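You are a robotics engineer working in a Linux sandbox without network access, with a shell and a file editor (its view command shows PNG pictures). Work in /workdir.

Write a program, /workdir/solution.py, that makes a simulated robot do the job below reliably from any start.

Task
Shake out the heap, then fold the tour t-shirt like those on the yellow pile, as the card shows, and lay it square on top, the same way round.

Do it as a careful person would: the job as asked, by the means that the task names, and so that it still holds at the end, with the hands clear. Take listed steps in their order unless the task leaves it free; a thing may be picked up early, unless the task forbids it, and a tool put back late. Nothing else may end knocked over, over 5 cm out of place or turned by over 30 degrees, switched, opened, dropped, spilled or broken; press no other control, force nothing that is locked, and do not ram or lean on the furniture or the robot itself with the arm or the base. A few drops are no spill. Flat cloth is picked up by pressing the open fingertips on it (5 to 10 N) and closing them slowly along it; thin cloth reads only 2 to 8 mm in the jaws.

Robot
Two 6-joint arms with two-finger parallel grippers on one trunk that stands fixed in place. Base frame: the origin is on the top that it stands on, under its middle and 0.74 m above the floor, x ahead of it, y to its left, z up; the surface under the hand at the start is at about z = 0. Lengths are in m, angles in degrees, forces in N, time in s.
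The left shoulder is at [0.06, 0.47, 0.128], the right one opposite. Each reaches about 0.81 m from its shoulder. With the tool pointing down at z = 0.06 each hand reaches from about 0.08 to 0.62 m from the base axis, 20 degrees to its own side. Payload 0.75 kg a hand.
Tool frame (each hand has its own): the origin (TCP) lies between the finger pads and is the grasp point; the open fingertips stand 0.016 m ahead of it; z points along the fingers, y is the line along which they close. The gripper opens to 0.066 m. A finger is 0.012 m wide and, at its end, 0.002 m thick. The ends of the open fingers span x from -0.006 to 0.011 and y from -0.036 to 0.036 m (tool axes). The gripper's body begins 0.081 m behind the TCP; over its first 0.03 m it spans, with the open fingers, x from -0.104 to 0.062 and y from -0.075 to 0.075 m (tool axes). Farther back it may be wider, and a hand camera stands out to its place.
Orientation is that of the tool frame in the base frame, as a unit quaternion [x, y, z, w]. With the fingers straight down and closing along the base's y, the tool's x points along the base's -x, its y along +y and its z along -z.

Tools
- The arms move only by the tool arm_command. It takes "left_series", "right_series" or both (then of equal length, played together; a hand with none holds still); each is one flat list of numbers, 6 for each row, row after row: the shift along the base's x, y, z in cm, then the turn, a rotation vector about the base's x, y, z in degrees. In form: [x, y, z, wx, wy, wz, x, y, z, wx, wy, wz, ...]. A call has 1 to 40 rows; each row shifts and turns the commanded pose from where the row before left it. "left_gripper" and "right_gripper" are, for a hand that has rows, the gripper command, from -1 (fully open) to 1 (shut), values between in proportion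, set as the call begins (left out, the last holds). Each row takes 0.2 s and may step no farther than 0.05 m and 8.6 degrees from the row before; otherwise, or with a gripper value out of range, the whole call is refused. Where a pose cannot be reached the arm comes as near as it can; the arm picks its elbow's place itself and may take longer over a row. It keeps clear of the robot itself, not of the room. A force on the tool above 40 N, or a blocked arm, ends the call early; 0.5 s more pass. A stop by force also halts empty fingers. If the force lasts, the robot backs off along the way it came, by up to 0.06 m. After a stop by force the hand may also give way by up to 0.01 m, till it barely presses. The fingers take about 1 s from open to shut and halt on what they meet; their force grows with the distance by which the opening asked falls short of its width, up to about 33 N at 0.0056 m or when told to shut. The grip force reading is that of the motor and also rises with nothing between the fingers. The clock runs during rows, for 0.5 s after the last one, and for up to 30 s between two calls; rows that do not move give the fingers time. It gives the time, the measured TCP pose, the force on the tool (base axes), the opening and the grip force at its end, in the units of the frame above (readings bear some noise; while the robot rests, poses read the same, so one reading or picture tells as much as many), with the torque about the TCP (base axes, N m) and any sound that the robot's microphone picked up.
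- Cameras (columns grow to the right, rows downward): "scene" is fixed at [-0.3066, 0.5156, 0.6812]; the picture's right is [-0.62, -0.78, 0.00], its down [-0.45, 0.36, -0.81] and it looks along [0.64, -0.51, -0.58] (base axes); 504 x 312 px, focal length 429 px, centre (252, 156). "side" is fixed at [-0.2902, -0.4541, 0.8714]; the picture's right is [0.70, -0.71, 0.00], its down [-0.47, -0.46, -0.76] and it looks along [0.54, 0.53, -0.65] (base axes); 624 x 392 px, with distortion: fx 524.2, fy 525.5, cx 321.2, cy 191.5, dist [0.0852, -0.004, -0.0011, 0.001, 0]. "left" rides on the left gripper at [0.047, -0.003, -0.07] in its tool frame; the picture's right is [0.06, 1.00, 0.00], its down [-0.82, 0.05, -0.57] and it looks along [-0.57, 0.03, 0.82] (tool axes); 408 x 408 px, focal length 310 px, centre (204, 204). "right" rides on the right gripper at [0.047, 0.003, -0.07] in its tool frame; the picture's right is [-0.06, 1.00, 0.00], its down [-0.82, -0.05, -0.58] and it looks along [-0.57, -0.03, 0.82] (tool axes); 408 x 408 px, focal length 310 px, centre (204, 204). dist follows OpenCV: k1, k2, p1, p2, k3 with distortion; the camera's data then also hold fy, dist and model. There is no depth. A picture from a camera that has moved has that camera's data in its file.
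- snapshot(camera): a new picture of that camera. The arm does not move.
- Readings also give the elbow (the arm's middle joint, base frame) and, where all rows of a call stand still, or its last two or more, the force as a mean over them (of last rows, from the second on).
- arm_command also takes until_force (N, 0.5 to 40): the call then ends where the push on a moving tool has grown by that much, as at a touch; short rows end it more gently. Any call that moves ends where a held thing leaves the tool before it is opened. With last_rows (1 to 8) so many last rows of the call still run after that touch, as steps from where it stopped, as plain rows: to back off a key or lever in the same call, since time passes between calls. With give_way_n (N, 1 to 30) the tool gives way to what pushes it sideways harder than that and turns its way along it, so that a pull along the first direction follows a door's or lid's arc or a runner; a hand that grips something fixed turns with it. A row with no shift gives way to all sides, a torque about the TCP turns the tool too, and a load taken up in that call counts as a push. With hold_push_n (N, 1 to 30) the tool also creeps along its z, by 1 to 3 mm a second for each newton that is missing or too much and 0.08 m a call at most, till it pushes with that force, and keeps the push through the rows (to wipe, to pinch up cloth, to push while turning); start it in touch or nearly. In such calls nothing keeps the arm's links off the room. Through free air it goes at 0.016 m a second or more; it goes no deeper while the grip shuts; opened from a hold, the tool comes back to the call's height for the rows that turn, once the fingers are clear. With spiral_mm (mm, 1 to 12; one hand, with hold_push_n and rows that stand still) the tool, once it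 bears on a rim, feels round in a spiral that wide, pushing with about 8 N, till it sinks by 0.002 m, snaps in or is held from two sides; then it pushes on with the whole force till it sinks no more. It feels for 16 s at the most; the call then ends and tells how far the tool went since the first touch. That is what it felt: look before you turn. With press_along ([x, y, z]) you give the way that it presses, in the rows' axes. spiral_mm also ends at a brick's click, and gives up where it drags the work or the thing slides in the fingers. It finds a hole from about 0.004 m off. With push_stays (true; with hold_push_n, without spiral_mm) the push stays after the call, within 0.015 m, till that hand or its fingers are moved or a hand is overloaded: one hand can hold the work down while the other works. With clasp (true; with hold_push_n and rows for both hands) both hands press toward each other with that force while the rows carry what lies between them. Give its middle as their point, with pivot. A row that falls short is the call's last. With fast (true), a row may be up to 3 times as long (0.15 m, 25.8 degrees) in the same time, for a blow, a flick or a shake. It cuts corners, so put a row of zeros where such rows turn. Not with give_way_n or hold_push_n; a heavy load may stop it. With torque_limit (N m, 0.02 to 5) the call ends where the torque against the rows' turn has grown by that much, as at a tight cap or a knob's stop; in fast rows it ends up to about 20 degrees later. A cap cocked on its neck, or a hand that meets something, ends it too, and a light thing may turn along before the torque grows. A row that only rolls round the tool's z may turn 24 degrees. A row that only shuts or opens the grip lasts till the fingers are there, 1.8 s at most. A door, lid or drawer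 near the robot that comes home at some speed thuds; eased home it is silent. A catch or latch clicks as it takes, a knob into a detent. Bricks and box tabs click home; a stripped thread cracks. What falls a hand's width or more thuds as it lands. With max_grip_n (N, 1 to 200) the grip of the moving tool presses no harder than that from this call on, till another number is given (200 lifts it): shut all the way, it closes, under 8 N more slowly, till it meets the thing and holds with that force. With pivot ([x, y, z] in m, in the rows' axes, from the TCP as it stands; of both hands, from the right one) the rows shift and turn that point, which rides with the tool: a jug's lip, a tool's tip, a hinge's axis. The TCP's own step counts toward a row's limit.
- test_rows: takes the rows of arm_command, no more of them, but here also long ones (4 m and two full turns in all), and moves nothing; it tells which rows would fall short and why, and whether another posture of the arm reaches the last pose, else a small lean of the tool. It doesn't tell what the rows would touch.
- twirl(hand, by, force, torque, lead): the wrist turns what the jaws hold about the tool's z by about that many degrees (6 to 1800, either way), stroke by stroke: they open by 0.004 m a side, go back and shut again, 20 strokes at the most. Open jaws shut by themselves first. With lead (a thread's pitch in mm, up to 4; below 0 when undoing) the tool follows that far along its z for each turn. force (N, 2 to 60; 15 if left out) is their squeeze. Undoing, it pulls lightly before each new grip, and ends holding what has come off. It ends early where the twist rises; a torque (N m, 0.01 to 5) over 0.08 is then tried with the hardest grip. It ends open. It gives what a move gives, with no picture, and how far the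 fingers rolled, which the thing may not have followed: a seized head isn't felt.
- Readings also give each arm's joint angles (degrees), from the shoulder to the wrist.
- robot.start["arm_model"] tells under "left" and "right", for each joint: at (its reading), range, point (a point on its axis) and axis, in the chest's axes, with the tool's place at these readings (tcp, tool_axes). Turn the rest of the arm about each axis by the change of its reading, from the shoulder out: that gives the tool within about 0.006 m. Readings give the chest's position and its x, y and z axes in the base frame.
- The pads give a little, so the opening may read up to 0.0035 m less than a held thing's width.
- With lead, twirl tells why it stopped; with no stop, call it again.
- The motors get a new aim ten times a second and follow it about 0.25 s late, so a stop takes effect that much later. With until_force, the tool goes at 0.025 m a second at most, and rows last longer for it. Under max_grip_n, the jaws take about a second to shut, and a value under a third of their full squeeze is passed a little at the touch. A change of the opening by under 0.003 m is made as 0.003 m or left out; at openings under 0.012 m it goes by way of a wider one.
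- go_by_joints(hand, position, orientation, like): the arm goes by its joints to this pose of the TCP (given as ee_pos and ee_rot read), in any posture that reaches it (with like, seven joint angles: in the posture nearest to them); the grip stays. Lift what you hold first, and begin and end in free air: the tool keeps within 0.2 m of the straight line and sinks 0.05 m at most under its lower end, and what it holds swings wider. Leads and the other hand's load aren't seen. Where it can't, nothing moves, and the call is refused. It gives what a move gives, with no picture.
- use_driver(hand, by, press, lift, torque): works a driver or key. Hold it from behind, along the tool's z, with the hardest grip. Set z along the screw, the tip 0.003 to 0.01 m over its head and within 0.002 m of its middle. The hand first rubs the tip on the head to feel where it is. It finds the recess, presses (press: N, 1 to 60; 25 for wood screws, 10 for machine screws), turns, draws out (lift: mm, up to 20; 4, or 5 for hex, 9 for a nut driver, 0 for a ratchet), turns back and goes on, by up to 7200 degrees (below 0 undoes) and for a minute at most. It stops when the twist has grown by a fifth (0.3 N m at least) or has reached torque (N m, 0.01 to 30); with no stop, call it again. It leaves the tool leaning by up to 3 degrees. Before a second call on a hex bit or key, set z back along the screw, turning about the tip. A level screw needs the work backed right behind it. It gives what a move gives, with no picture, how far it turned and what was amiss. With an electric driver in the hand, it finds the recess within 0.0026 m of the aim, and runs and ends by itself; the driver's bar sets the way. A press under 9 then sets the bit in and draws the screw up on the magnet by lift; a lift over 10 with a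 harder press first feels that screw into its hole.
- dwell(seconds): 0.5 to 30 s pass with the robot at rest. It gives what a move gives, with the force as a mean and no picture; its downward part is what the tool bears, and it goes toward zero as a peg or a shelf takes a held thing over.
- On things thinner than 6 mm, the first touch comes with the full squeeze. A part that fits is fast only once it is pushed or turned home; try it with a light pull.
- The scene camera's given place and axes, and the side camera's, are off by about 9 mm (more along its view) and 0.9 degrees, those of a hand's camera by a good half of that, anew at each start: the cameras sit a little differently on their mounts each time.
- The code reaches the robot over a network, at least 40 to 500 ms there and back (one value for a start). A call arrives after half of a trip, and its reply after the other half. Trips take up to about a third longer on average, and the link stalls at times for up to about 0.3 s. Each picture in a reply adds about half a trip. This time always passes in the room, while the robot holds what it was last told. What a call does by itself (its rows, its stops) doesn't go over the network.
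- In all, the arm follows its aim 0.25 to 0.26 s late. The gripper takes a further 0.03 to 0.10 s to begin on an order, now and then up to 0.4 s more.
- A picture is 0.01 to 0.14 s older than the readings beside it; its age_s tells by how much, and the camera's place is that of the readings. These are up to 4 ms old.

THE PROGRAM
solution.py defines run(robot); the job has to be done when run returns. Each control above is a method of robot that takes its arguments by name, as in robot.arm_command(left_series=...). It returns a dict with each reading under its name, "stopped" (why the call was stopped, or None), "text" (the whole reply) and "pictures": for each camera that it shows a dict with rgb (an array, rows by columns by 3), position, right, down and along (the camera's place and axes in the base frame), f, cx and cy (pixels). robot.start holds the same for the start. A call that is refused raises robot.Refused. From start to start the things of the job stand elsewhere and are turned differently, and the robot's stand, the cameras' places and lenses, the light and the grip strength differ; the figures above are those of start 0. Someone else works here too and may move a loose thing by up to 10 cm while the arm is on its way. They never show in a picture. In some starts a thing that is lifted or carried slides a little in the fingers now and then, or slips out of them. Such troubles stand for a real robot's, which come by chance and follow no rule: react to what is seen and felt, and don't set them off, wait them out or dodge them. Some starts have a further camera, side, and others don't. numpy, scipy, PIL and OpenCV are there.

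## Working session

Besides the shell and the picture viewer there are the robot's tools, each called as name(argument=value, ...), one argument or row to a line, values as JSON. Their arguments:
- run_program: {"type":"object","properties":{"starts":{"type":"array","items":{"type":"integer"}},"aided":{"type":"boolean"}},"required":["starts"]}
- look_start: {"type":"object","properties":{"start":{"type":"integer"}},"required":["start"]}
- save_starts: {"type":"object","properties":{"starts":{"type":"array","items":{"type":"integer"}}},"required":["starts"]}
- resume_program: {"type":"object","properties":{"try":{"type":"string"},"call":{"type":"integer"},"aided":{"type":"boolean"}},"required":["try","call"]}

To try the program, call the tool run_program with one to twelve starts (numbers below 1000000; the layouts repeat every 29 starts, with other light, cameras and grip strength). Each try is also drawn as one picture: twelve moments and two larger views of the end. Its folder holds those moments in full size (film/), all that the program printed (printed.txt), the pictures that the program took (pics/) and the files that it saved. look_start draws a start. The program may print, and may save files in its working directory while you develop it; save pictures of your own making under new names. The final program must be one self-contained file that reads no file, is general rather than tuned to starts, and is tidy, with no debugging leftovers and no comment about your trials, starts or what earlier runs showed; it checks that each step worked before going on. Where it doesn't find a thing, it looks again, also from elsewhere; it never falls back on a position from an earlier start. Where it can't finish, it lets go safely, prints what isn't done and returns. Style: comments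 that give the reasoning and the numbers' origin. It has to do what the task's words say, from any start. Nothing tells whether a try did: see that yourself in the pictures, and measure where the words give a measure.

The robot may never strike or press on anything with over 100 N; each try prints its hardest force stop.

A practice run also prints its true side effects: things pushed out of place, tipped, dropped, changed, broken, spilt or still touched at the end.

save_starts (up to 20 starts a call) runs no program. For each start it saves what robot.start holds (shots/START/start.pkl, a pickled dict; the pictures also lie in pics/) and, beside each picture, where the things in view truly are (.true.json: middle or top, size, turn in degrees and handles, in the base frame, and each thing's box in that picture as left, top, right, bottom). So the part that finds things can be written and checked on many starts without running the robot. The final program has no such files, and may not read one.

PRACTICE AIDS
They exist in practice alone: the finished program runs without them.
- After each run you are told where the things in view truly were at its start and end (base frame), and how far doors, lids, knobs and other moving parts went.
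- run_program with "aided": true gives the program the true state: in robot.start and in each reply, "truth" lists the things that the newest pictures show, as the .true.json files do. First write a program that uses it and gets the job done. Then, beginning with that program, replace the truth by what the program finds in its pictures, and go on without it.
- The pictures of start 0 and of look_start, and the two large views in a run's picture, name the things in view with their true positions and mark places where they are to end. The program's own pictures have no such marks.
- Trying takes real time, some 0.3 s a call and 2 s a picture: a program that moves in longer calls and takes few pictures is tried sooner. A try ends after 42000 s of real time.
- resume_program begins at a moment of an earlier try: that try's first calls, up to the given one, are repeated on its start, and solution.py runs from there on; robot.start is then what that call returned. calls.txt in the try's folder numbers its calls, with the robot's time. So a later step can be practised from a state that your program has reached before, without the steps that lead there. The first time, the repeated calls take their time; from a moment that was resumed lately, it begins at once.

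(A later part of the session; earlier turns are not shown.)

```bash
cd /workdir; ls -la . src dev runs; wc -l src/*.py dev/*.py
```

```text
.:
total 48
drwxr-xr-x  9 agent agent 4096 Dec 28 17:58 .
drwxr-xr-x 22 root  root  4096 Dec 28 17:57 ..
drwxr-xr-x  2 agent agent 4096 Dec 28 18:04 dev
drwxr-xr-x  2 agent agent 4096 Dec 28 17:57 pics
drwxr-xr-x 17 agent agent 4096 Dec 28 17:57 runs
drwxr-xr-x 31 agent agent 4096 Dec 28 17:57 shots
-rw-r--r--  1 agent agent 4914 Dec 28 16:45 solution.py
drwxr-xr-x  2 agent agent 4096 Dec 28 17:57 src
drwxr-xr-x  3 agent agent 4096 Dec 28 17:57 start0
drwxr-xr-x  2 agent agent 4096 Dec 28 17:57 view

dev:
total 64
drwxr-xr-x 2 agent agent 4096 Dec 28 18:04 .
drwxr-xr-x 9 agent agent 4096 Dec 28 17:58 ..
-rw-r--r-- 1 agent agent 3573 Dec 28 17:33 ba0.py
-rw-r--r-- 1 agent agent 1732 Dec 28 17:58 ba1.py
-rw-r--r-- 1 agent agent 3279 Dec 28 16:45 cal_run.py
-rw-r--r-- 1 agent agent 1985 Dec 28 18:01 card.py
-rw-r--r-- 1 agent agent  562 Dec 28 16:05 crop.py
-rw-r--r-- 1 agent agent 9470 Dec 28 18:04 jit.py
-rw-r--r-- 1 agent agent 1635 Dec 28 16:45 kin.py
-rw-r--r-- 1 agent agent  303 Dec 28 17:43 lib.py
-rw-r--r-- 1 agent agent  687 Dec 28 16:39 m.py
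-rw-r--r-- 1 agent agent  997 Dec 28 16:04 mont.py
-rw-r--r-- 1 agent agent 1611 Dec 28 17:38 tips.py
-rw-r--r-- 1 agent agent 1193 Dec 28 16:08 top.py

runs:
total 68
drwxr-xr-x 17 agent agent 4096 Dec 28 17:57 .
drwxr-xr-x  9 agent agent 4096 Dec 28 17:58 ..
drwxr-xr-x  3 agent agent 4096 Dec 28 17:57 003_start22
drwxr-xr-x  2 agent agent 4096 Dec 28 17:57 004_start3
drwxr-xr-x  2 agent agent 4096 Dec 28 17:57 005_start3
drwxr-xr-x  2 agent agent 4096 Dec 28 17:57 006_start0
drwxr-xr-x  2 agent agent 4096 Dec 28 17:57 006_start1
drwxr-xr-x  2 agent agent 4096 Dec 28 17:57 006_start11
drwxr-xr-x  2 agent agent 4096 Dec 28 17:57 006_start12
drwxr-xr-x  2 agent agent 4096 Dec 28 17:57 006_start14
drwxr-xr-x  2 agent agent 4096 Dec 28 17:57 006_start18
drwxr-xr-x  2 agent agent 4096 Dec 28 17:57 006_start21
drwxr-xr-x  2 agent agent 4096 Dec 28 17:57 006_start23
drwxr-xr-x  2 agent agent 4096 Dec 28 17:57 006_start28
drwxr-xr-x  2 agent agent 4096 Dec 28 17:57 006_start5
drwxr-xr-x  2 agent agent 4096 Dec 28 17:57 006_start8
drwxr-xr-x  2 agent agent 4096 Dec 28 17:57 006_start9

src:
total 28
drwxr-xr-x 2 agent agent  4096 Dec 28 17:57 .
drwxr-xr-x 9 agent agent  4096 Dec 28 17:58 ..
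-rw-r--r-- 1 agent agent  3665 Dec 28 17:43 10_kin.py
-rw-r--r-- 1 agent agent 12569 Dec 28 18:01 20_cam.py
  109 src/10_kin.py
  242 src/20_cam.py
   61 dev/ba0.py
   27 dev/ba1.py
   47 dev/cal_run.py
   31 dev/card.py
    7 dev/crop.py
  202 dev/jit.py
   30 dev/kin.py
    7 dev/lib.py
   13 dev/m.py
   19 dev/mont.py
   27 dev/tips.py
   20 dev/top.py
  842 total
```

```bash
cd /workdir; cat src/10_kin.py src/20_cam.py
```

```text
import cv2
import numpy as np
from scipy.optimize import least_squares, minimize
from scipy.spatial import cKDTree
from scipy.spatial.transform import Rotation

HANDS = ("left", "right")
OTHER = {"left": "right", "right": "left"}
UP = np.array([0.0, 0.0, 1.0])


class Trouble(Exception):
    """A step did not have the effect that it should have had."""


# ---------------------------------------------------------------- geometry

def rx(deg):
    c, s = np.cos(np.radians(deg)), np.sin(np.radians(deg))
    return np.array([[1, 0, 0], [0, c, -s], [0, s, c]])


def ry(deg):
    c, s = np.cos(np.radians(deg)), np.sin(np.radians(deg))
    return np.array([[c, 0, s], [0, 1, 0], [-s, 0, c]])


def rz(deg):
    c, s = np.cos(np.radians(deg)), np.sin(np.radians(deg))
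    return np.array([[c, -s, 0], [s, c, 0], [0, 0, 1]])


def turn(vector):
    """Rotation matrix of a rotation vector in degrees."""
    return cv2.Rodrigues(np.radians(np.asarray(vector, float)))[0]


def turn_vector(matrix):
    return Rotation.from_matrix(matrix).as_rotvec(degrees=True)


def unit(v):
    v = np.asarray(v, float)
    return v / np.maximum(np.linalg.norm(v, axis=-1, keepdims=True), 1e-12)


def length(v):
    return np.linalg.norm(v, axis=-1)


def heading(v):
    return np.degrees(np.arctan2(v[1], v[0]))


def toward(deg):
    return rz(deg)[:, 0]


def wrap(deg):
    return (deg + 180) % 360 - 180


def at(xy, z):
    return np.array([xy[0], xy[1], z], float)


# -------------------------------------------------------------- kinematics
# Link lengths, the upper arm's crank angle and the joint ranges are those of
# robot.start["arm_model"], less its third joint, which is locked.

SHOULDER = {"left": np.array([0.06, 0.47, 0.128]), "right": np.array([0.06, -0.47, 0.128])}
UPPER_ARM, FOREARM, HAND, CRANK = 0.3059, 0.300, 0.1997, 11.25
JOINT_LOW = np.array([-175.0, -104, 2, -175, -105, -175])
JOINT_HIGH = np.array([175.0, 70, 178, 175, 126, 175])
FLANGE = np.array([[0.0, 0, 1], [0, 1, 0], [-1, 0, 0]])
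TIP = 0.016          # the fingertips stand this far ahead of the TCP
FULL_OPENING = 0.066


def links(hand, q):
    """Elbow, wrist, TCP and tool axes at the joint angles q (right-handed on both arms)."""
    fore = rz(q[0]) @ ry(q[1] + q[2] - 90)
    elbow = SHOULDER[hand] + rz(q[0]) @ ry(q[1] + CRANK)[:, 2] * UPPER_ARM
    wrist = elbow + fore[:, 0] * FOREARM
    axes = fore @ rx(q[3]) @ ry(q[4]) @ rx(q[5]) @ FLANGE
    return elbow, wrist, wrist + axes[:, 2] * HAND, axes


def joints(hand, pos, axes):
    """Joint angles for a pose, elbow up and wrist bent forward; beyond reach, the arm is straight."""
    w = pos - axes[:, 2] * HAND - SHOULDER[hand]
    d = np.clip(length(w), 0.05, UPPER_ARM + FOREARM - 1e-6)
    raised = np.arccos((UPPER_ARM**2 + d * d - FOREARM**2) / (2 * UPPER_ARM * d))
    shoulder = np.degrees(np.arctan2(length(w[:2]), w[2]) - raised) - CRANK
    elbow = np.degrees(np.arccos((d * d - UPPER_ARM**2 - FOREARM**2) / (2 * UPPER_ARM * FOREARM))) + CRANK
    m = (rz(heading(w)) @ ry(shoulder + elbow - 90)).T @ axes @ FLANGE.T
    wrist = [np.arctan2(m[1, 0], -m[2, 0]), np.arccos(np.clip(m[0, 0], -1, 1)), np.arctan2(m[0, 1], m[0, 2])]
    return np.array([heading(w), shoulder, elbow, *np.degrees(wrist)])


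def pointing(yaw, pitch, roll=0.0):
    """Tool axes with the fingers heading along yaw, pitch degrees below level; roll 0 closes level."""
    return rz(yaw) @ ry(pitch) @ rx(roll) @ FLANGE


def outward(hand, pos, pitch, roll=0.0):
    """The pose at pos whose fingers lie in the arm's own upright plane."""
    pos = np.asarray(pos, float)
    return pos, pointing(heading(pos - SHOULDER[hand]), pitch, roll)
# ----------------------------------------------------------------- cameras

# The hand cameras' nominal place and axes (right, down, along) in the tool frame.
MOUNT = {hand: (np.array([0.047, -0.003 * s, -0.070]), rz(-3.46 * s) @ ry(-35.07) @ rz(90))
         for hand, s in (("left", 1), ("right", -1))}

# Maps of the table top: rows run toward -x, columns toward -y, over all that the hands reach.
CELL = 0.002
MAP_CORNER = np.array([0.76, 0.70])
MAP_SHAPE = (440, 640)


def map_xy(cells):
    """Table coordinates of map cells given as (column, row)."""
    return MAP_CORNER - CELL * np.asarray(cells, float)[..., ::-1]


def map_cell(xy):
    return ((MAP_CORNER - np.asarray(xy, float)[..., :2]) / CELL)[..., ::-1]


class Picture:
    """A picture without lens distortion, with the pose of its camera as given and as corrected."""

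    def __init__(self, name, data, opening=FULL_OPENING):
        self.name, self.opening = name, opening
        # Pixel centres lie at whole numbers here, so the given centre moves by half a pixel.
        self.lens = np.array([[data["f"], 0, data["cx"] - 0.5],
                              [0, data.get("fy", data["f"]), data["cy"] - 0.5], [0, 0, 1]])
        self.rgb = np.ascontiguousarray(data["rgb"], dtype=np.uint8)
        if data.get("dist") is not None:
            self.rgb = cv2.undistort(self.rgb, self.lens, np.asarray(data["dist"], float))
        u, _, vt = np.linalg.svd(np.column_stack([data["right"], data["down"], data["along"]]))
        self.given = np.asarray(data["position"], float), u @ vt
        self.pos, self.axes = self.given

    def project(self, points):
        p = (np.asarray(points) - self.pos) @ self.axes @ self.lens.T
        return p[..., :2] / np.maximum(p[..., 2:], 1e-4)

    def rays(self, pixels):
        p = (np.asarray(pixels, float) - self.lens[:2, 2]) / np.diag(self.lens)[:2]
        return p @ self.axes[:, :2].T + self.axes[:, 2]

    def on_plane(self, pixels, point=(0, 0, 0), normal=UP):
        d = self.rays(pixels)
        return self.pos + d * ((point - self.pos) @ normal / (d @ normal))[..., None]

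    def onto(self, image, origin, column_step, row_step, shape):
        """The image as it falls on a plane in the room; nothing from behind the camera."""
        h = self.lens @ self.axes.T @ np.column_stack([column_step, row_step, origin - self.pos])
        out = cv2.warpPerspective(image, h, shape[::-1], flags=cv2.INTER_LINEAR | cv2.WARP_INVERSE_MAP)
        out[h[2, 0] * np.arange(shape[1]) + h[2, 1] * np.arange(shape[0])[:, None] + h[2, 2] < 0.02] = 0
        return out

    def on_map(self, image, z=0.0):
        return self.onto(image, at(MAP_CORNER, z), (0, -CELL, 0), (-CELL, 0, 0), MAP_SHAPE)


def blur(image, sigma):
    return cv2.GaussianBlur(np.asarray(image, np.float32), (0, 0), sigma)


def disc(radius):
    return cv2.getStructuringElement(cv2.MORPH_ELLIPSE, (2 * radius + 1, 2 * radius + 1))


def grow(mask, radius):
    return cv2.dilate(mask.astype(np.uint8), disc(radius)) > 0


def shrink(mask, radius):
    return cv2.erode(mask.astype(np.uint8), disc(radius)) > 0


def grain(picture):
    """The wood's grain as a map of even contrast, and where bare wood is seen."""
    top = picture.on_map(picture.rgb).astype(np.float32) + 1
    soft = blur(top, 1)
    saturation = 1 - soft[..., 2] / soft[..., 0]
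    # Robot, card and floor are grey; of the rest, the wood is the least saturated large part.
    wood = (saturation > 0.25) & (soft[..., 0] > 50)
    if wood.any():
        wood &= abs(saturation - np.percentile(saturation[wood], 35)) < 0.1
    wood = shrink(wood, 3).astype(np.float32)
    shade = np.log(top[..., 1] + top[..., 2] + top[..., 0]) * wood
    band = (blur(shade, 0.9) / (blur(wood, 0.9) + 1e-3) - blur(shade, 4) / (blur(wood, 4) + 1e-3)) * wood
    return band / np.sqrt(cv2.blur(band * band, (27, 27)) + 1e-5), wood


def grain_matches(first, second, search, most=40, half=24):
    """Table points in two grain maps that show the same patch of wood, search cells apart at most."""
    shared = cv2.blur(first[1] * second[1], (2 * half, 2 * half))
    edge = half + search
    spots = np.argwhere(shared[edge:-edge:half, edge:-edge:half] > 0.75) * half + edge
    found = []
    for r, c in spots[np.linspace(0, len(spots) - 1, min(most, len(spots))).astype(int)]:
        score = cv2.matchTemplate(second[0][r - edge:r + edge, c - edge:c + edge],
                                  first[0][r - half:r + half, c - half:c + half], cv2.TM_CCOEFF_NORMED)
        i, j = np.unravel_index(score.argmax(), score.shape)
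        if score[i, j] > 0.5 and 0 < min(i, j) and max(i, j) < 2 * search:
            peak = [0.5 * (s[0] - s[2]) / (s[0] - 2 * s[1] + s[2] - 1e-9)
                    for s in (score[i, j - 1:j + 2], score[i - 1:i + 2, j])]
            found.append([at(map_xy((c, r)), 0), at(map_xy(np.array([c + j, r + i]) - search + peak), 0)])
    return np.array(found).reshape(-1, 2, 3)


def table_point_slopes(picture, pixels):
    """Table points under pixels, and their change with the camera's shift (m) and turn (degrees)."""
    points = picture.on_plane(pixels)
    arm = points - picture.pos
    moved = np.concatenate([np.broadcast_to(np.eye(3), (len(arm), 3, 3)),
                            np.radians(np.cross(np.eye(3), arm[:, None]))], axis=1)
    slopes = moved[..., :2] - moved[..., 2:] * (arm[:, None, :2] / arm[:, None, 2:])
    return points[:, :2], slopes.transpose(0, 2, 1)


def fingertip_pixels(pictures):
    """For each open finger, the innermost column and the topmost row of its dark outline."""
    red = np.median([p.rgb[..., 0] for p in pictures], axis=0).astype(np.float32)
    # Open fingers come in from both sides at mid height and leave the middle free.
    level = (np.median(red[100:180, 140:270]) + np.median(red[190:230, np.r_[15:45, 363:393]])) / 2
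    parts = cv2.connectedComponents((cv2.resize(red, None, fx=4, fy=4) < level).astype(np.uint8))[1]
    found = []
    for sign, column in ((1, 30), (-1, 378)):
        v, u = (np.array(np.nonzero(parts == parts[4 * 205, 4 * column])) + 0.5) / 4 - 0.5
        found += [sign * np.sort(sign * u)[-20:].mean(), np.sort(v)[:20].mean()]
    return np.array(found)


class Calibration:
    """What is off in the arms' readings and the cameras' mounts, found from the wood's grain.

    All cameras see the same table top, so all their maps of it have to agree. The
    unknowns of an arm are its joints' zeros, a shift of the whole arm and its
    camera's mount; those of a fixed camera are its shift and turn. Their spreads (degrees
    and metres) follow the tolerances in the robot's description.
    """
    ARM_SPREAD = np.r_[0.4, 0.25, 0.25, 2.5, 1.5, 1.5, [0.0015] * 3, [0.005] * 3, [0.4] * 3]
    FIXED_SPREAD = np.r_[[0.007] * 3, [0.7] * 3]
    PLAY = np.r_[[0.0005] * 3, [0.1] * 3]     # what is left over in any one hand picture

    def __init__(self, names):
        self.errors = {n: np.zeros(len(self.ARM_SPREAD) if n in HANDS else 6) for n in names}

    def true_tool(self, hand, pos, axes, e=None):
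        """Where the tool truly is when it reads pos and axes."""
        e = self.errors[hand] if e is None else e
        q = joints(hand, pos, axes)
        true_pos, true_axes = links(hand, q + e[:6])[2:]
        return pos + true_pos - links(hand, q)[2] + e[6:9], true_axes

    def reading_for(self, hand, pos, axes):
        """What the tool has to read in order to be truly at pos and axes."""
        read_pos, read_axes = pos, axes
        for _ in range(2):
            got_pos, got_axes = self.true_tool(hand, read_pos, read_axes)
            read_pos, read_axes = read_pos + pos - got_pos, axes @ got_axes.T @ read_axes
        return read_pos, read_axes

    def mount(self, hand, e=None):
        e = self.errors[hand] if e is None else e
        return MOUNT[hand][0] + e[9:12], turn(e[12:]) @ MOUNT[hand][1]

    def camera(self, picture, e=None):
        e = self.errors[picture.name] if e is None else e
        pos, axes = picture.given
        if picture.name not in HANDS:
            return pos + e[:3], turn(e[3:]) @ axes
        tool = axes @ MOUNT[picture.name][1].T
        pos, tool = self.true_tool(picture.name, pos - tool @ MOUNT[picture.name][0], tool, e)
        offset, axes = self.mount(picture.name, e)
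        return pos + tool @ offset, tool @ axes

    def correct(self, picture):
        picture.pos, picture.axes = self.camera(picture)
        return picture

    def tip_pixels(self, picture, e):
        """What fingertip_pixels should give: the two corners of each finger's 12 mm wide end."""
        offset, axes = self.mount(picture.name, e)
        corners = np.array([[x, y * FULL_OPENING / 2, TIP] for y in (-1, 1) for x in (-0.004, 0.008)])
        p = (corners - offset) @ axes @ picture.lens.T
        return p[[0, 1, 2, 3], [0, 1, 0, 1]] / p[:, 2]

    def fit(self, pictures):
        """Adjust all unknowns to the pictures; returns the number of matches and their median miss."""
        tips = {h: fingertip_pixels([p for p in pictures if p.name == h]) for h in HANDS}
        play = np.zeros((len(pictures), 6))
        # 6 degrees seen from 0.4 m are 21 cells; once roughly fitted, a short search is safer.
        for search in (22, 6):
            maps = [grain(p) for p in pictures]
            pairs = []
            for i, first in enumerate(pictures):
                for j, second in enumerate(pictures[:i]):
                    m = grain_matches(maps[i], maps[j], search)
                    if len(m) > 2:
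                        pairs.append((i, first.project(m[:, 0]), j, second.project(m[:, 1])))
            if not pairs:
                return 0, np.inf
            for tolerance in np.geomspace(search * CELL / 2, 0.001, 5):
                misses = self.improve(pictures, pairs, tips, play, tolerance)
        return len(misses), float(np.median(misses))

    def improve(self, pictures, pairs, tips, play, tolerance):
        """One Gauss-Newton step, in which matches that miss by more than the tolerance count little."""
        names, n = list(self.errors), 6 * len(pictures)
        ends = n + np.cumsum([len(self.errors[k]) for k in names])
        part = {k: slice(end - len(self.errors[k]), end) for k, end in zip(names, ends)}
        spread = np.concatenate([self.PLAY * (1 if p.name in HANDS else 0.01) for p in pictures]
                                + [self.ARM_SPREAD if k in HANDS else self.FIXED_SPREAD for k in names])
        chain = np.eye(n, len(spread)) * spread    # camera poses by unknowns, in units of their spread
        for i, p in enumerate(pictures):
            pos, axes = self.camera(p)
            moved = [self.camera(p, self.errors[p.name] + d) for d in np.diag(0.1 * spread[part[p.name]])]
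            chain[6 * i:6 * i + 6, part[p.name]] = 10 * np.hstack(
                [[m[0] - pos for m in moved], turn_vector([m[1] @ axes.T for m in moved])]).T
        normal, pull, misses = np.zeros((n, n)), np.zeros(n), []
        for i, first, j, second in pairs:
            (a, da), (b, db) = table_point_slopes(pictures[i], first), table_point_slopes(pictures[j], second)
            misses += list(length(a - b))
            weight = 1 / np.hypot(tolerance, length(a - b))
            slopes = (np.concatenate([da, -db], axis=2) * weight[:, None, None]).reshape(-1, 12)
            index = np.r_[6 * i:6 * i + 6, 6 * j:6 * j + 6]
            normal[np.ix_(index, index)] += slopes.T @ slopes
            pull[index] += slopes.T @ ((a - b) * weight[:, None]).ravel()
        state = np.concatenate([play.ravel()] + [self.errors[k] for k in names]) / spread
        normal, pull = chain.T @ normal @ chain + np.eye(len(state)), chain.T @ pull + state
        for hand in HANDS:
            p, e = next(p for p in pictures if p.name == hand), self.errors[hand]
            now = self.tip_pixels(p, e)
            slopes = 10 * np.array([self.tip_pixels(p, e + d) - now for d in np.diag(0.1 * self.ARM_SPREAD)]).T
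            if abs(now - tips[hand]).max() < 60:    # farther off than any mount: not the fingers
                normal[part[hand], part[hand]] += slopes.T @ slopes / 4
                pull[part[hand]] += slopes.T @ (now - tips[hand]) / 4
        state = (state - np.linalg.solve(normal, pull)) * spread
        play[:] = state[:n].reshape(-1, 6)
        self.errors = {k: state[part[k]] for k in names}
        for p, rest in zip(pictures, play):
            pos, axes = self.camera(p)
            p.pos, p.axes = pos + rest[:3], turn(rest[3:]) @ axes
        return misses
```

View /workdir/start0/pics/000_side.png

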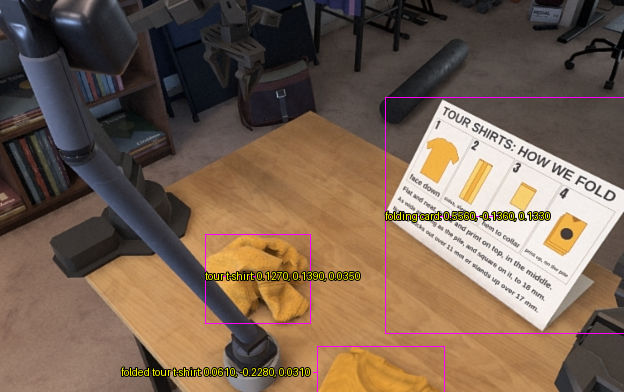

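```bash
cd /workdir; cat dev/jit.py; ls view runs/005_start3 runs/006_start0 runs/003_start22 runs/004_start3; cat shots/0/pics/*scene*.true.json | head -c 2500
```

```text
"""Tiny tracing JIT: scalar float32/int32 code for x86-64 (EVEX), arrays at low absolute addresses."""
import ctypes,mmap,struct,numpy as np
from contextlib import contextmanager
_libc=ctypes.CDLL(None); _libc.mmap.restype=ctypes.c_void_p
_libc.mmap.argtypes=[ctypes.c_void_p,ctypes.c_size_t,ctypes.c_int,ctypes.c_int,ctypes.c_int,ctypes.c_long]
def _alloc(n,x=False):
    a=_libc.mmap(None,n,7 if x else 3,0x22|0x40,-1,0); assert a<2**31; return a
_CP=_alloc(1<<16); _consts={}
def _const(v):
    b=struct.pack('f',v)
    if b not in _consts: _consts[b]=_CP+4*len(_consts); ctypes.memmove(_consts[b],b,4)
    return _consts[b]
IR=[];LOOPS=[];_n=[0]
def _new(): _n[0]+=1; return _n[0]
def emit(*a): IR.append(a)
class Cond:
    def __init__(s,*a): s.a=a
    def __and__(s,o): return Cond('and',s,o)
    def __or__(s,o): return Cond('or',s,o)
    def __bool__(s): raise TypeError
    def jump(s,when,L):
        k=s.a[0]
        if k in('and','or'):
            if (k=='and')!=when: s.a[1].jump(when,L); s.a[2].jump(when,L)
            else:
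                M=_new(); s.a[1].jump(not when,M); s.a[2].jump(when,L); emit('label',M)
        else: emit('br',k if when else {'<':'>=','>':'<=','<=':'>','>=':'<','==':'!=','!=':'=='}[k],s.a[1],s.a[2],L)
class V:
    def __init__(s): s.id=_new()
    __hash__=lambda s:s.id
    def _b(s,op,a,b):
        if isinstance(a,Vec) or isinstance(b,Vec): return NotImplemented
        r=type(s)(); emit(op,r,a,b); return r
    def __add__(s,o): return s._b('add',s,o)
    __radd__=__add__
    def __sub__(s,o): return s._b('sub',s,o)
    def __rsub__(s,o): return s._b('sub',o,s)
    def __mul__(s,o): return s._b('mul',s,o)
    __rmul__=__mul__
    def __neg__(s): return s*-1
    def __lt__(s,o): return Cond('<',s,o)
    def __gt__(s,o): return Cond('>',s,o)
    def __le__(s,o): return Cond('<=',s,o)
    def __ge__(s,o): return Cond('>=',s,o)
    def __eq__(s,o): return Cond('==',s,o)
    def __ne__(s,o): return Cond('!=',s,o)
    def set(s,o): emit('mov',s,o); return s
class F(V):
    def __truediv__(s,o): return s._b('div',s,o)
    def __rtruediv__(s,o): return s._b('div',o,s)
class I(V):
    def __and__(s,o): return s._b('and',s,o)
def fvar(v): return F().set(v)
def ivar(v): return I().set(v)
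def fmin(a,b): r=F(); emit('min',r,a,b); return r
def fmax(a,b): r=F(); emit('max',r,a,b); return r
def fabs(a): return fmax(a,-a)
def clamp(a,l,h): return fmin(fmax(a,l),h)
def sqrt(a): r=F(); emit('sqrt',r,a); return r
def toint(a): r=I(); emit('f2i',r,a); return r
def tofloat(a): r=F(); emit('i2f',r,a); return r
class Vec:
    def __init__(s,*c): s.c=list(c)
    def __getitem__(s,i): return s.c[i]
    def __add__(s,o): return Vec(*[a+b for a,b in zip(s.c,o.c)])
    def __sub__(s,o): return Vec(*[a-b for a,b in zip(s.c,o.c)])
    def __mul__(s,k): return Vec(*[a*k for a in s.c])
    __rmul__=__mul__
    def dot(s,o): return s[0]*o[0]+s[1]*o[1]+s[2]*o[2]
    def cross(s,o): return Vec(s[1]*o[2]-s[2]*o[1],s[2]*o[0]-s[0]*o[2],s[0]*o[1]-s[1]*o[0])
    def set(s,o):
        for a,b in zip(s.c,o.c): a.set(b)
        return s
    def var(s): return Vec(*[fvar(a) for a in s.c])
class Arr:
    def __init__(s,shape,t='f',init=None):
        n=int(np.prod(shape)); s.t=t; s.addr=_alloc(4*n+64)
        s.np=np.frombuffer((ctypes.c_char*(4*n)).from_address(s.addr),t+'4').reshape(shape)
        if init is not None: s.np[...]=init
    def _ix(s,i):
        if isinstance(i,tuple): return s.addr+4*i[1],i[0]
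        return (s.addr,i) if isinstance(i,I) else (s.addr+4*i,None)
    def __getitem__(s,i):
        r=F() if s.t=='f' else I(); emit('ld',r,*s._ix(i)); return r
    def __setitem__(s,i,v):
        if not isinstance(v,V): v=(fvar if s.t=='f' else ivar)(v)
        assert isinstance(v,F)==(s.t=='f')
        emit('st',v,*s._ix(i))
    def v(s,i,o=0): return Vec(*[s[(i,o+k) if isinstance(i,I) else i+o+k] for k in range(3)])
    def sv(s,i,v,o=0):
        for k in range(3): s[i,o+k]=v[k]
def arr(a,t=None):
    a=np.asarray(a); return Arr(a.shape,t or ('f' if a.dtype.kind=='f' else 'i'),a)
@contextmanager
def If(c):
    L=_new(); c.jump(False,L); yield; emit('label',L)
_cont=[]
@contextmanager
def For(a,b,step=1):
    i=ivar(a); top,nxt,end=_new(),_new(),_new(); s=len(IR); emit('label',top); (i>=b).jump(True,end); _cont.append(nxt)
    yield i
    _cont.pop(); emit('label',nxt); emit('add',i,i,step); emit('jmp',top); LOOPS.append((s,len(IR))); emit('label',end)
def skip(c): c.jump(True,_cont[-1])
def kernel(fn):
    IR.clear();LOOPS.clear(); fn(); iv={};wt={};obj={}
    depth=np.zeros(len(IR))
    for a,b in LOOPS: depth[a:b]+=1
    for k,ins in enumerate(IR):
        for x in ins:
            if isinstance(x,V): iv.setdefault(x.id,[k,k])[1]=k; wt[x.id]=wt.get(x.id,0)+6**depth[k]; obj[x.id]=x
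    for a,b in LOOPS:
        for r in iv.values():
            if r[0]<a and a<=r[1]<b: r[1]=b
    loc={}; spill=_alloc(4*len(iv)+64)
    for T,regs in ((F,list(range(30))),(I,[3,5,6,7,8,9,10,11,12,13,14,15,2])):
        busy={r:np.zeros(len(IR)+1,bool) for r in regs}
        for v in sorted((v for v in iv if isinstance(obj[v],T)),key=lambda v:-wt[v]/(iv[v][1]-iv[v][0]+3)**0.5):
            a,b=iv[v]; b=max(b,a+1)
            for r in regs:
                if not busy[r][a:b].any(): busy[r][a:b]=True; loc[v]=r; break
            else: loc[v]=(spill,None); spill+=4
    out=bytearray(b'\x53\x55\x41\x54\x41\x55\x41\x56\x41\x57'); labels={};fix=[]
    def rm(reg,m):
        if isinstance(m,int): return bytes([0xc0|(reg&7)<<3|m&7]),m>>4&1,m>>3&1
        d,ix=m
        return bytes([(reg&7)<<3|4,0x25 if ix is None else 0x85|(ix&7)<<3])+struct.pack('<i',d),(0 if ix is None else ix>>3),0
    def ev(op,reg,v,m,pp=2):
        t,X,B=rm(reg,m)
        out.extend(bytes([0x62,(~reg>>3&1)<<7|(1-X)<<6|(1-B)<<5|(~reg>>4&1)<<4|1,(~v&15)<<3|4|pp,(~v>>4&1)<<3,op])+t)
    def gi(op,reg,m):
        t,X,B=rm(reg,m); out.extend(bytes([0x40|(reg>>3)<<2|X<<1|B])+bytes(op)+t)
    fl=lambda x:loc[x.id] if isinstance(x,F) else (_const(float(x)),None)
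    def fmov(d,s):
        if d==s: return
        if isinstance(d,int): ev(0x28,d,0,s,0) if isinstance(s,int) else ev(0x10,d,0,s)
        else:
            if not isinstance(s,int): ev(0x10,31,0,s); s=31
            ev(0x11,s,0,d)
    def freg(x,t):
        l=fl(x)
        if isinstance(l,int): return l
        fmov(t,l); return t
    def imov(r,x):
        if isinstance(x,I):
            if loc[x.id]!=r: gi([0x8b],r,loc[x.id])
        else: gi([0xc7],0,r); out.extend(struct.pack('<i',int(x)))
    def ireg(x,t):
        if isinstance(x,I) and isinstance(loc[x.id],int): return loc[x.id]
        imov(t,x); return t
    def jmp(code,L): out.extend(code+b'\0\0\0\0'); fix.append((len(out),L))
    for ins in IR:
        op=ins[0]
        if op=='label': labels[ins[1]]=len(out)
        elif op=='jmp': jmp(b'\xe9',ins[1])
        elif op=='br':
            _,k,a,b,L=ins
            if isinstance(a,F): ev(0x2e,freg(a,30),0,fl(b),0); cc={'<':2,'>=':3,'==':4,'!=':5,'<=':6,'>':7}[k]
            else:
                r=ireg(a,0); cc={'<':12,'>=':13,'==':4,'!=':5,'<=':14,'>':15}[k]
                if isinstance(b,I): gi([0x3b],r,loc[b.id])
                else: gi([0x81],7,r); out.extend(struct.pack('<i',int(b)))
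            jmp(bytes([0x0f,0x80|cc]),L)
        elif op in('ld','st'):
            _,x,d,ix=ins; m=(d,None if ix is None else ireg(ix,1)); l=loc[x.id]
            if isinstance(x,F): fmov(l,m) if op=='ld' else fmov(m,l)
            elif op=='st': gi([0x89],ireg(x,0),m)
            elif isinstance(l,int): gi([0x8b],l,m)
            else: gi([0x8b],0,m); gi([0x89],0,l)
        elif isinstance(ins[1],F):
            d=loc[ins[1].id]; t=d if isinstance(d,int) else 31
            if op=='mov': fmov(d,fl(ins[2])); continue
            if op=='sqrt': r=freg(ins[2],30); ev(0x51,t,r,r)
            elif op=='i2f': ev(0x57,30,30,30,0); ev(0x2a,t,30,ireg(ins[2],0))
            else: ev({'add':0x58,'mul':0x59,'sub':0x5c,'min':0x5d,'div':0x5e,'max':0x5f}[op],t,freg(ins[2],30),fl(ins[3]))
            fmov(d,t)
        else:
            d=loc[ins[1].id]
            if op=='f2i': ev(0x2c,0,0,fl(ins[2]))
            else:
                imov(0,ins[2])
                if op!='mov':
                    b=ins[3]
                    if isinstance(b,I): gi({'add':[3],'sub':[0x2b],'and':[0x23],'mul':[0x0f,0xaf]}[op],0,loc[b.id])
                    else:
                        assert isinstance(b,(int,np.integer))
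                        gi([0x69],0,0) if op=='mul' else gi([0x81],{'add':0,'sub':5,'and':4}[op],0); out.extend(struct.pack('<i',int(b)))
            gi([0x89],0,d)
    out.extend(b'\x41\x5f\x41\x5e\x41\x5d\x41\x5c\x5d\x5b\xc3')
    for p,L in fix: out[p-4:p]=struct.pack('<i',labels[L]-p)
    a=_alloc(len(out),True); ctypes.memmove(a,bytes(out),len(out))
    return ctypes.CFUNCTYPE(None)(a)
if __name__=='__main__':
    import time
    A=arr(np.random.rand(3000)); B=Arr(1000); C=Arr(1000,'i')
    @kernel
    def k():
        with For(0,1000) as i:
            v=A.v(i*3); t=[v[0]*float(j) for j in range(50)]; s=fvar(0)
            for x in t: s.set(s+x)
            B[i]=sqrt(v.dot(v))+s/1225+tofloat(i&1); skip((v[0]<0.5)|(i==7)); C[i]=toint(v[1]*100)-i
    k(); a=A.np.reshape(-1,3); print(abs(B.np-np.linalg.norm(a,axis=1)-a[:,0]-np.arange(1000)%2).max(),(C.np!=np.where((a[:,0]<.5)|(np.arange(1000)==7),0,(a[:,1]*100).astype(int)-np.arange(1000))).sum())
    t=time.time(); [k() for _ in range(1000)]; print(time.time()-t)
runs/003_start22:
pics

runs/004_start3:
calls.txt
film.png
printed.txt
solution.py

runs/005_start3:
calls.txt
film.png
printed.txt
solution.py

runs/006_start0:
calls.txt
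film.png
log.pkl
printed.txt
solution.py

view:
a.jpg
card.jpg
scenes0.jpg
scenes1.jpg
tops.jpg
{"time_s": 0.0, "things": [{"name": "tour t-shirt", "centre": [0.127, 0.139, 0.035], "corners": [[0.241, 0.109, 0.003], [0.075, 0.224, 0.061], [0.03, 0.14, 0.034], [0.144, 0.016, 0.005]], "top_z": 0.104, "own_corners": [[0.102, 0.199, 0.001], [0.149, 0.148, 0.001], [0.115, 0.033, 0.002], [0.087, 0.115, 0.001]], "lies_open": 0.17, "neck": [0.106, 0.124, 0.078], "box": [222, 208, 313, 286]}, {"name": "orange patch plug", "centre": [0.278, -0.539, 0.007], "size": [0.014, 0.014, 0.068], "yaw": 11.0, "tilt": 90, "foot_top_z": [0.0, 0.014], "box": [396, 110, 410, 119]}, {"name": "orange patch plug", "centre": [0.242, -0.539, 0.007], "size": [0.014, 0.014, 0.068], "yaw": 172.0, "tilt": 90, "foot_top_z": [0.0, 0.014], "box": [406, 114, 421, 124]}, {"name": "red patch plug", "centre": [0.203, -0.539, 0.007], "size": [0.014, 0.014, 0.068], "yaw": 8.0, "tilt": 90, "foot_top_z": [0.0, 0.014], "box": [417, 120, 432, 129]}, {"name": "orange patch lead", "centre": [0.26, -0.65, 0.003], "corners": [[0.276, -0.712, 0.002], [0.278, -0.571, 0.007], [0.242, -0.571, 0.007], [0.244, -0.712, 0.002]], "top_z": 0.007, "box": [410, 98, 445, 115]}, {"name": "folding card", "centre": [0.556, -0.136, 0.133], "size": [0.42, 0.193, 0.265], "yaw": -95.0, "tilt": 0, "foot_top_z": [0.0, 0.265], "box": [159, 16, 317, 163]}, {"name": "folded tour t-shirt", "centre": [0.061, -0.228, 0.031], "size": [0.215, 0.244, 0.021], "yaw": -74.0, "tilt": 0, "foot_top_z": [0.021, 0.041], "box": [342, 151, 464, 230]}]}
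```

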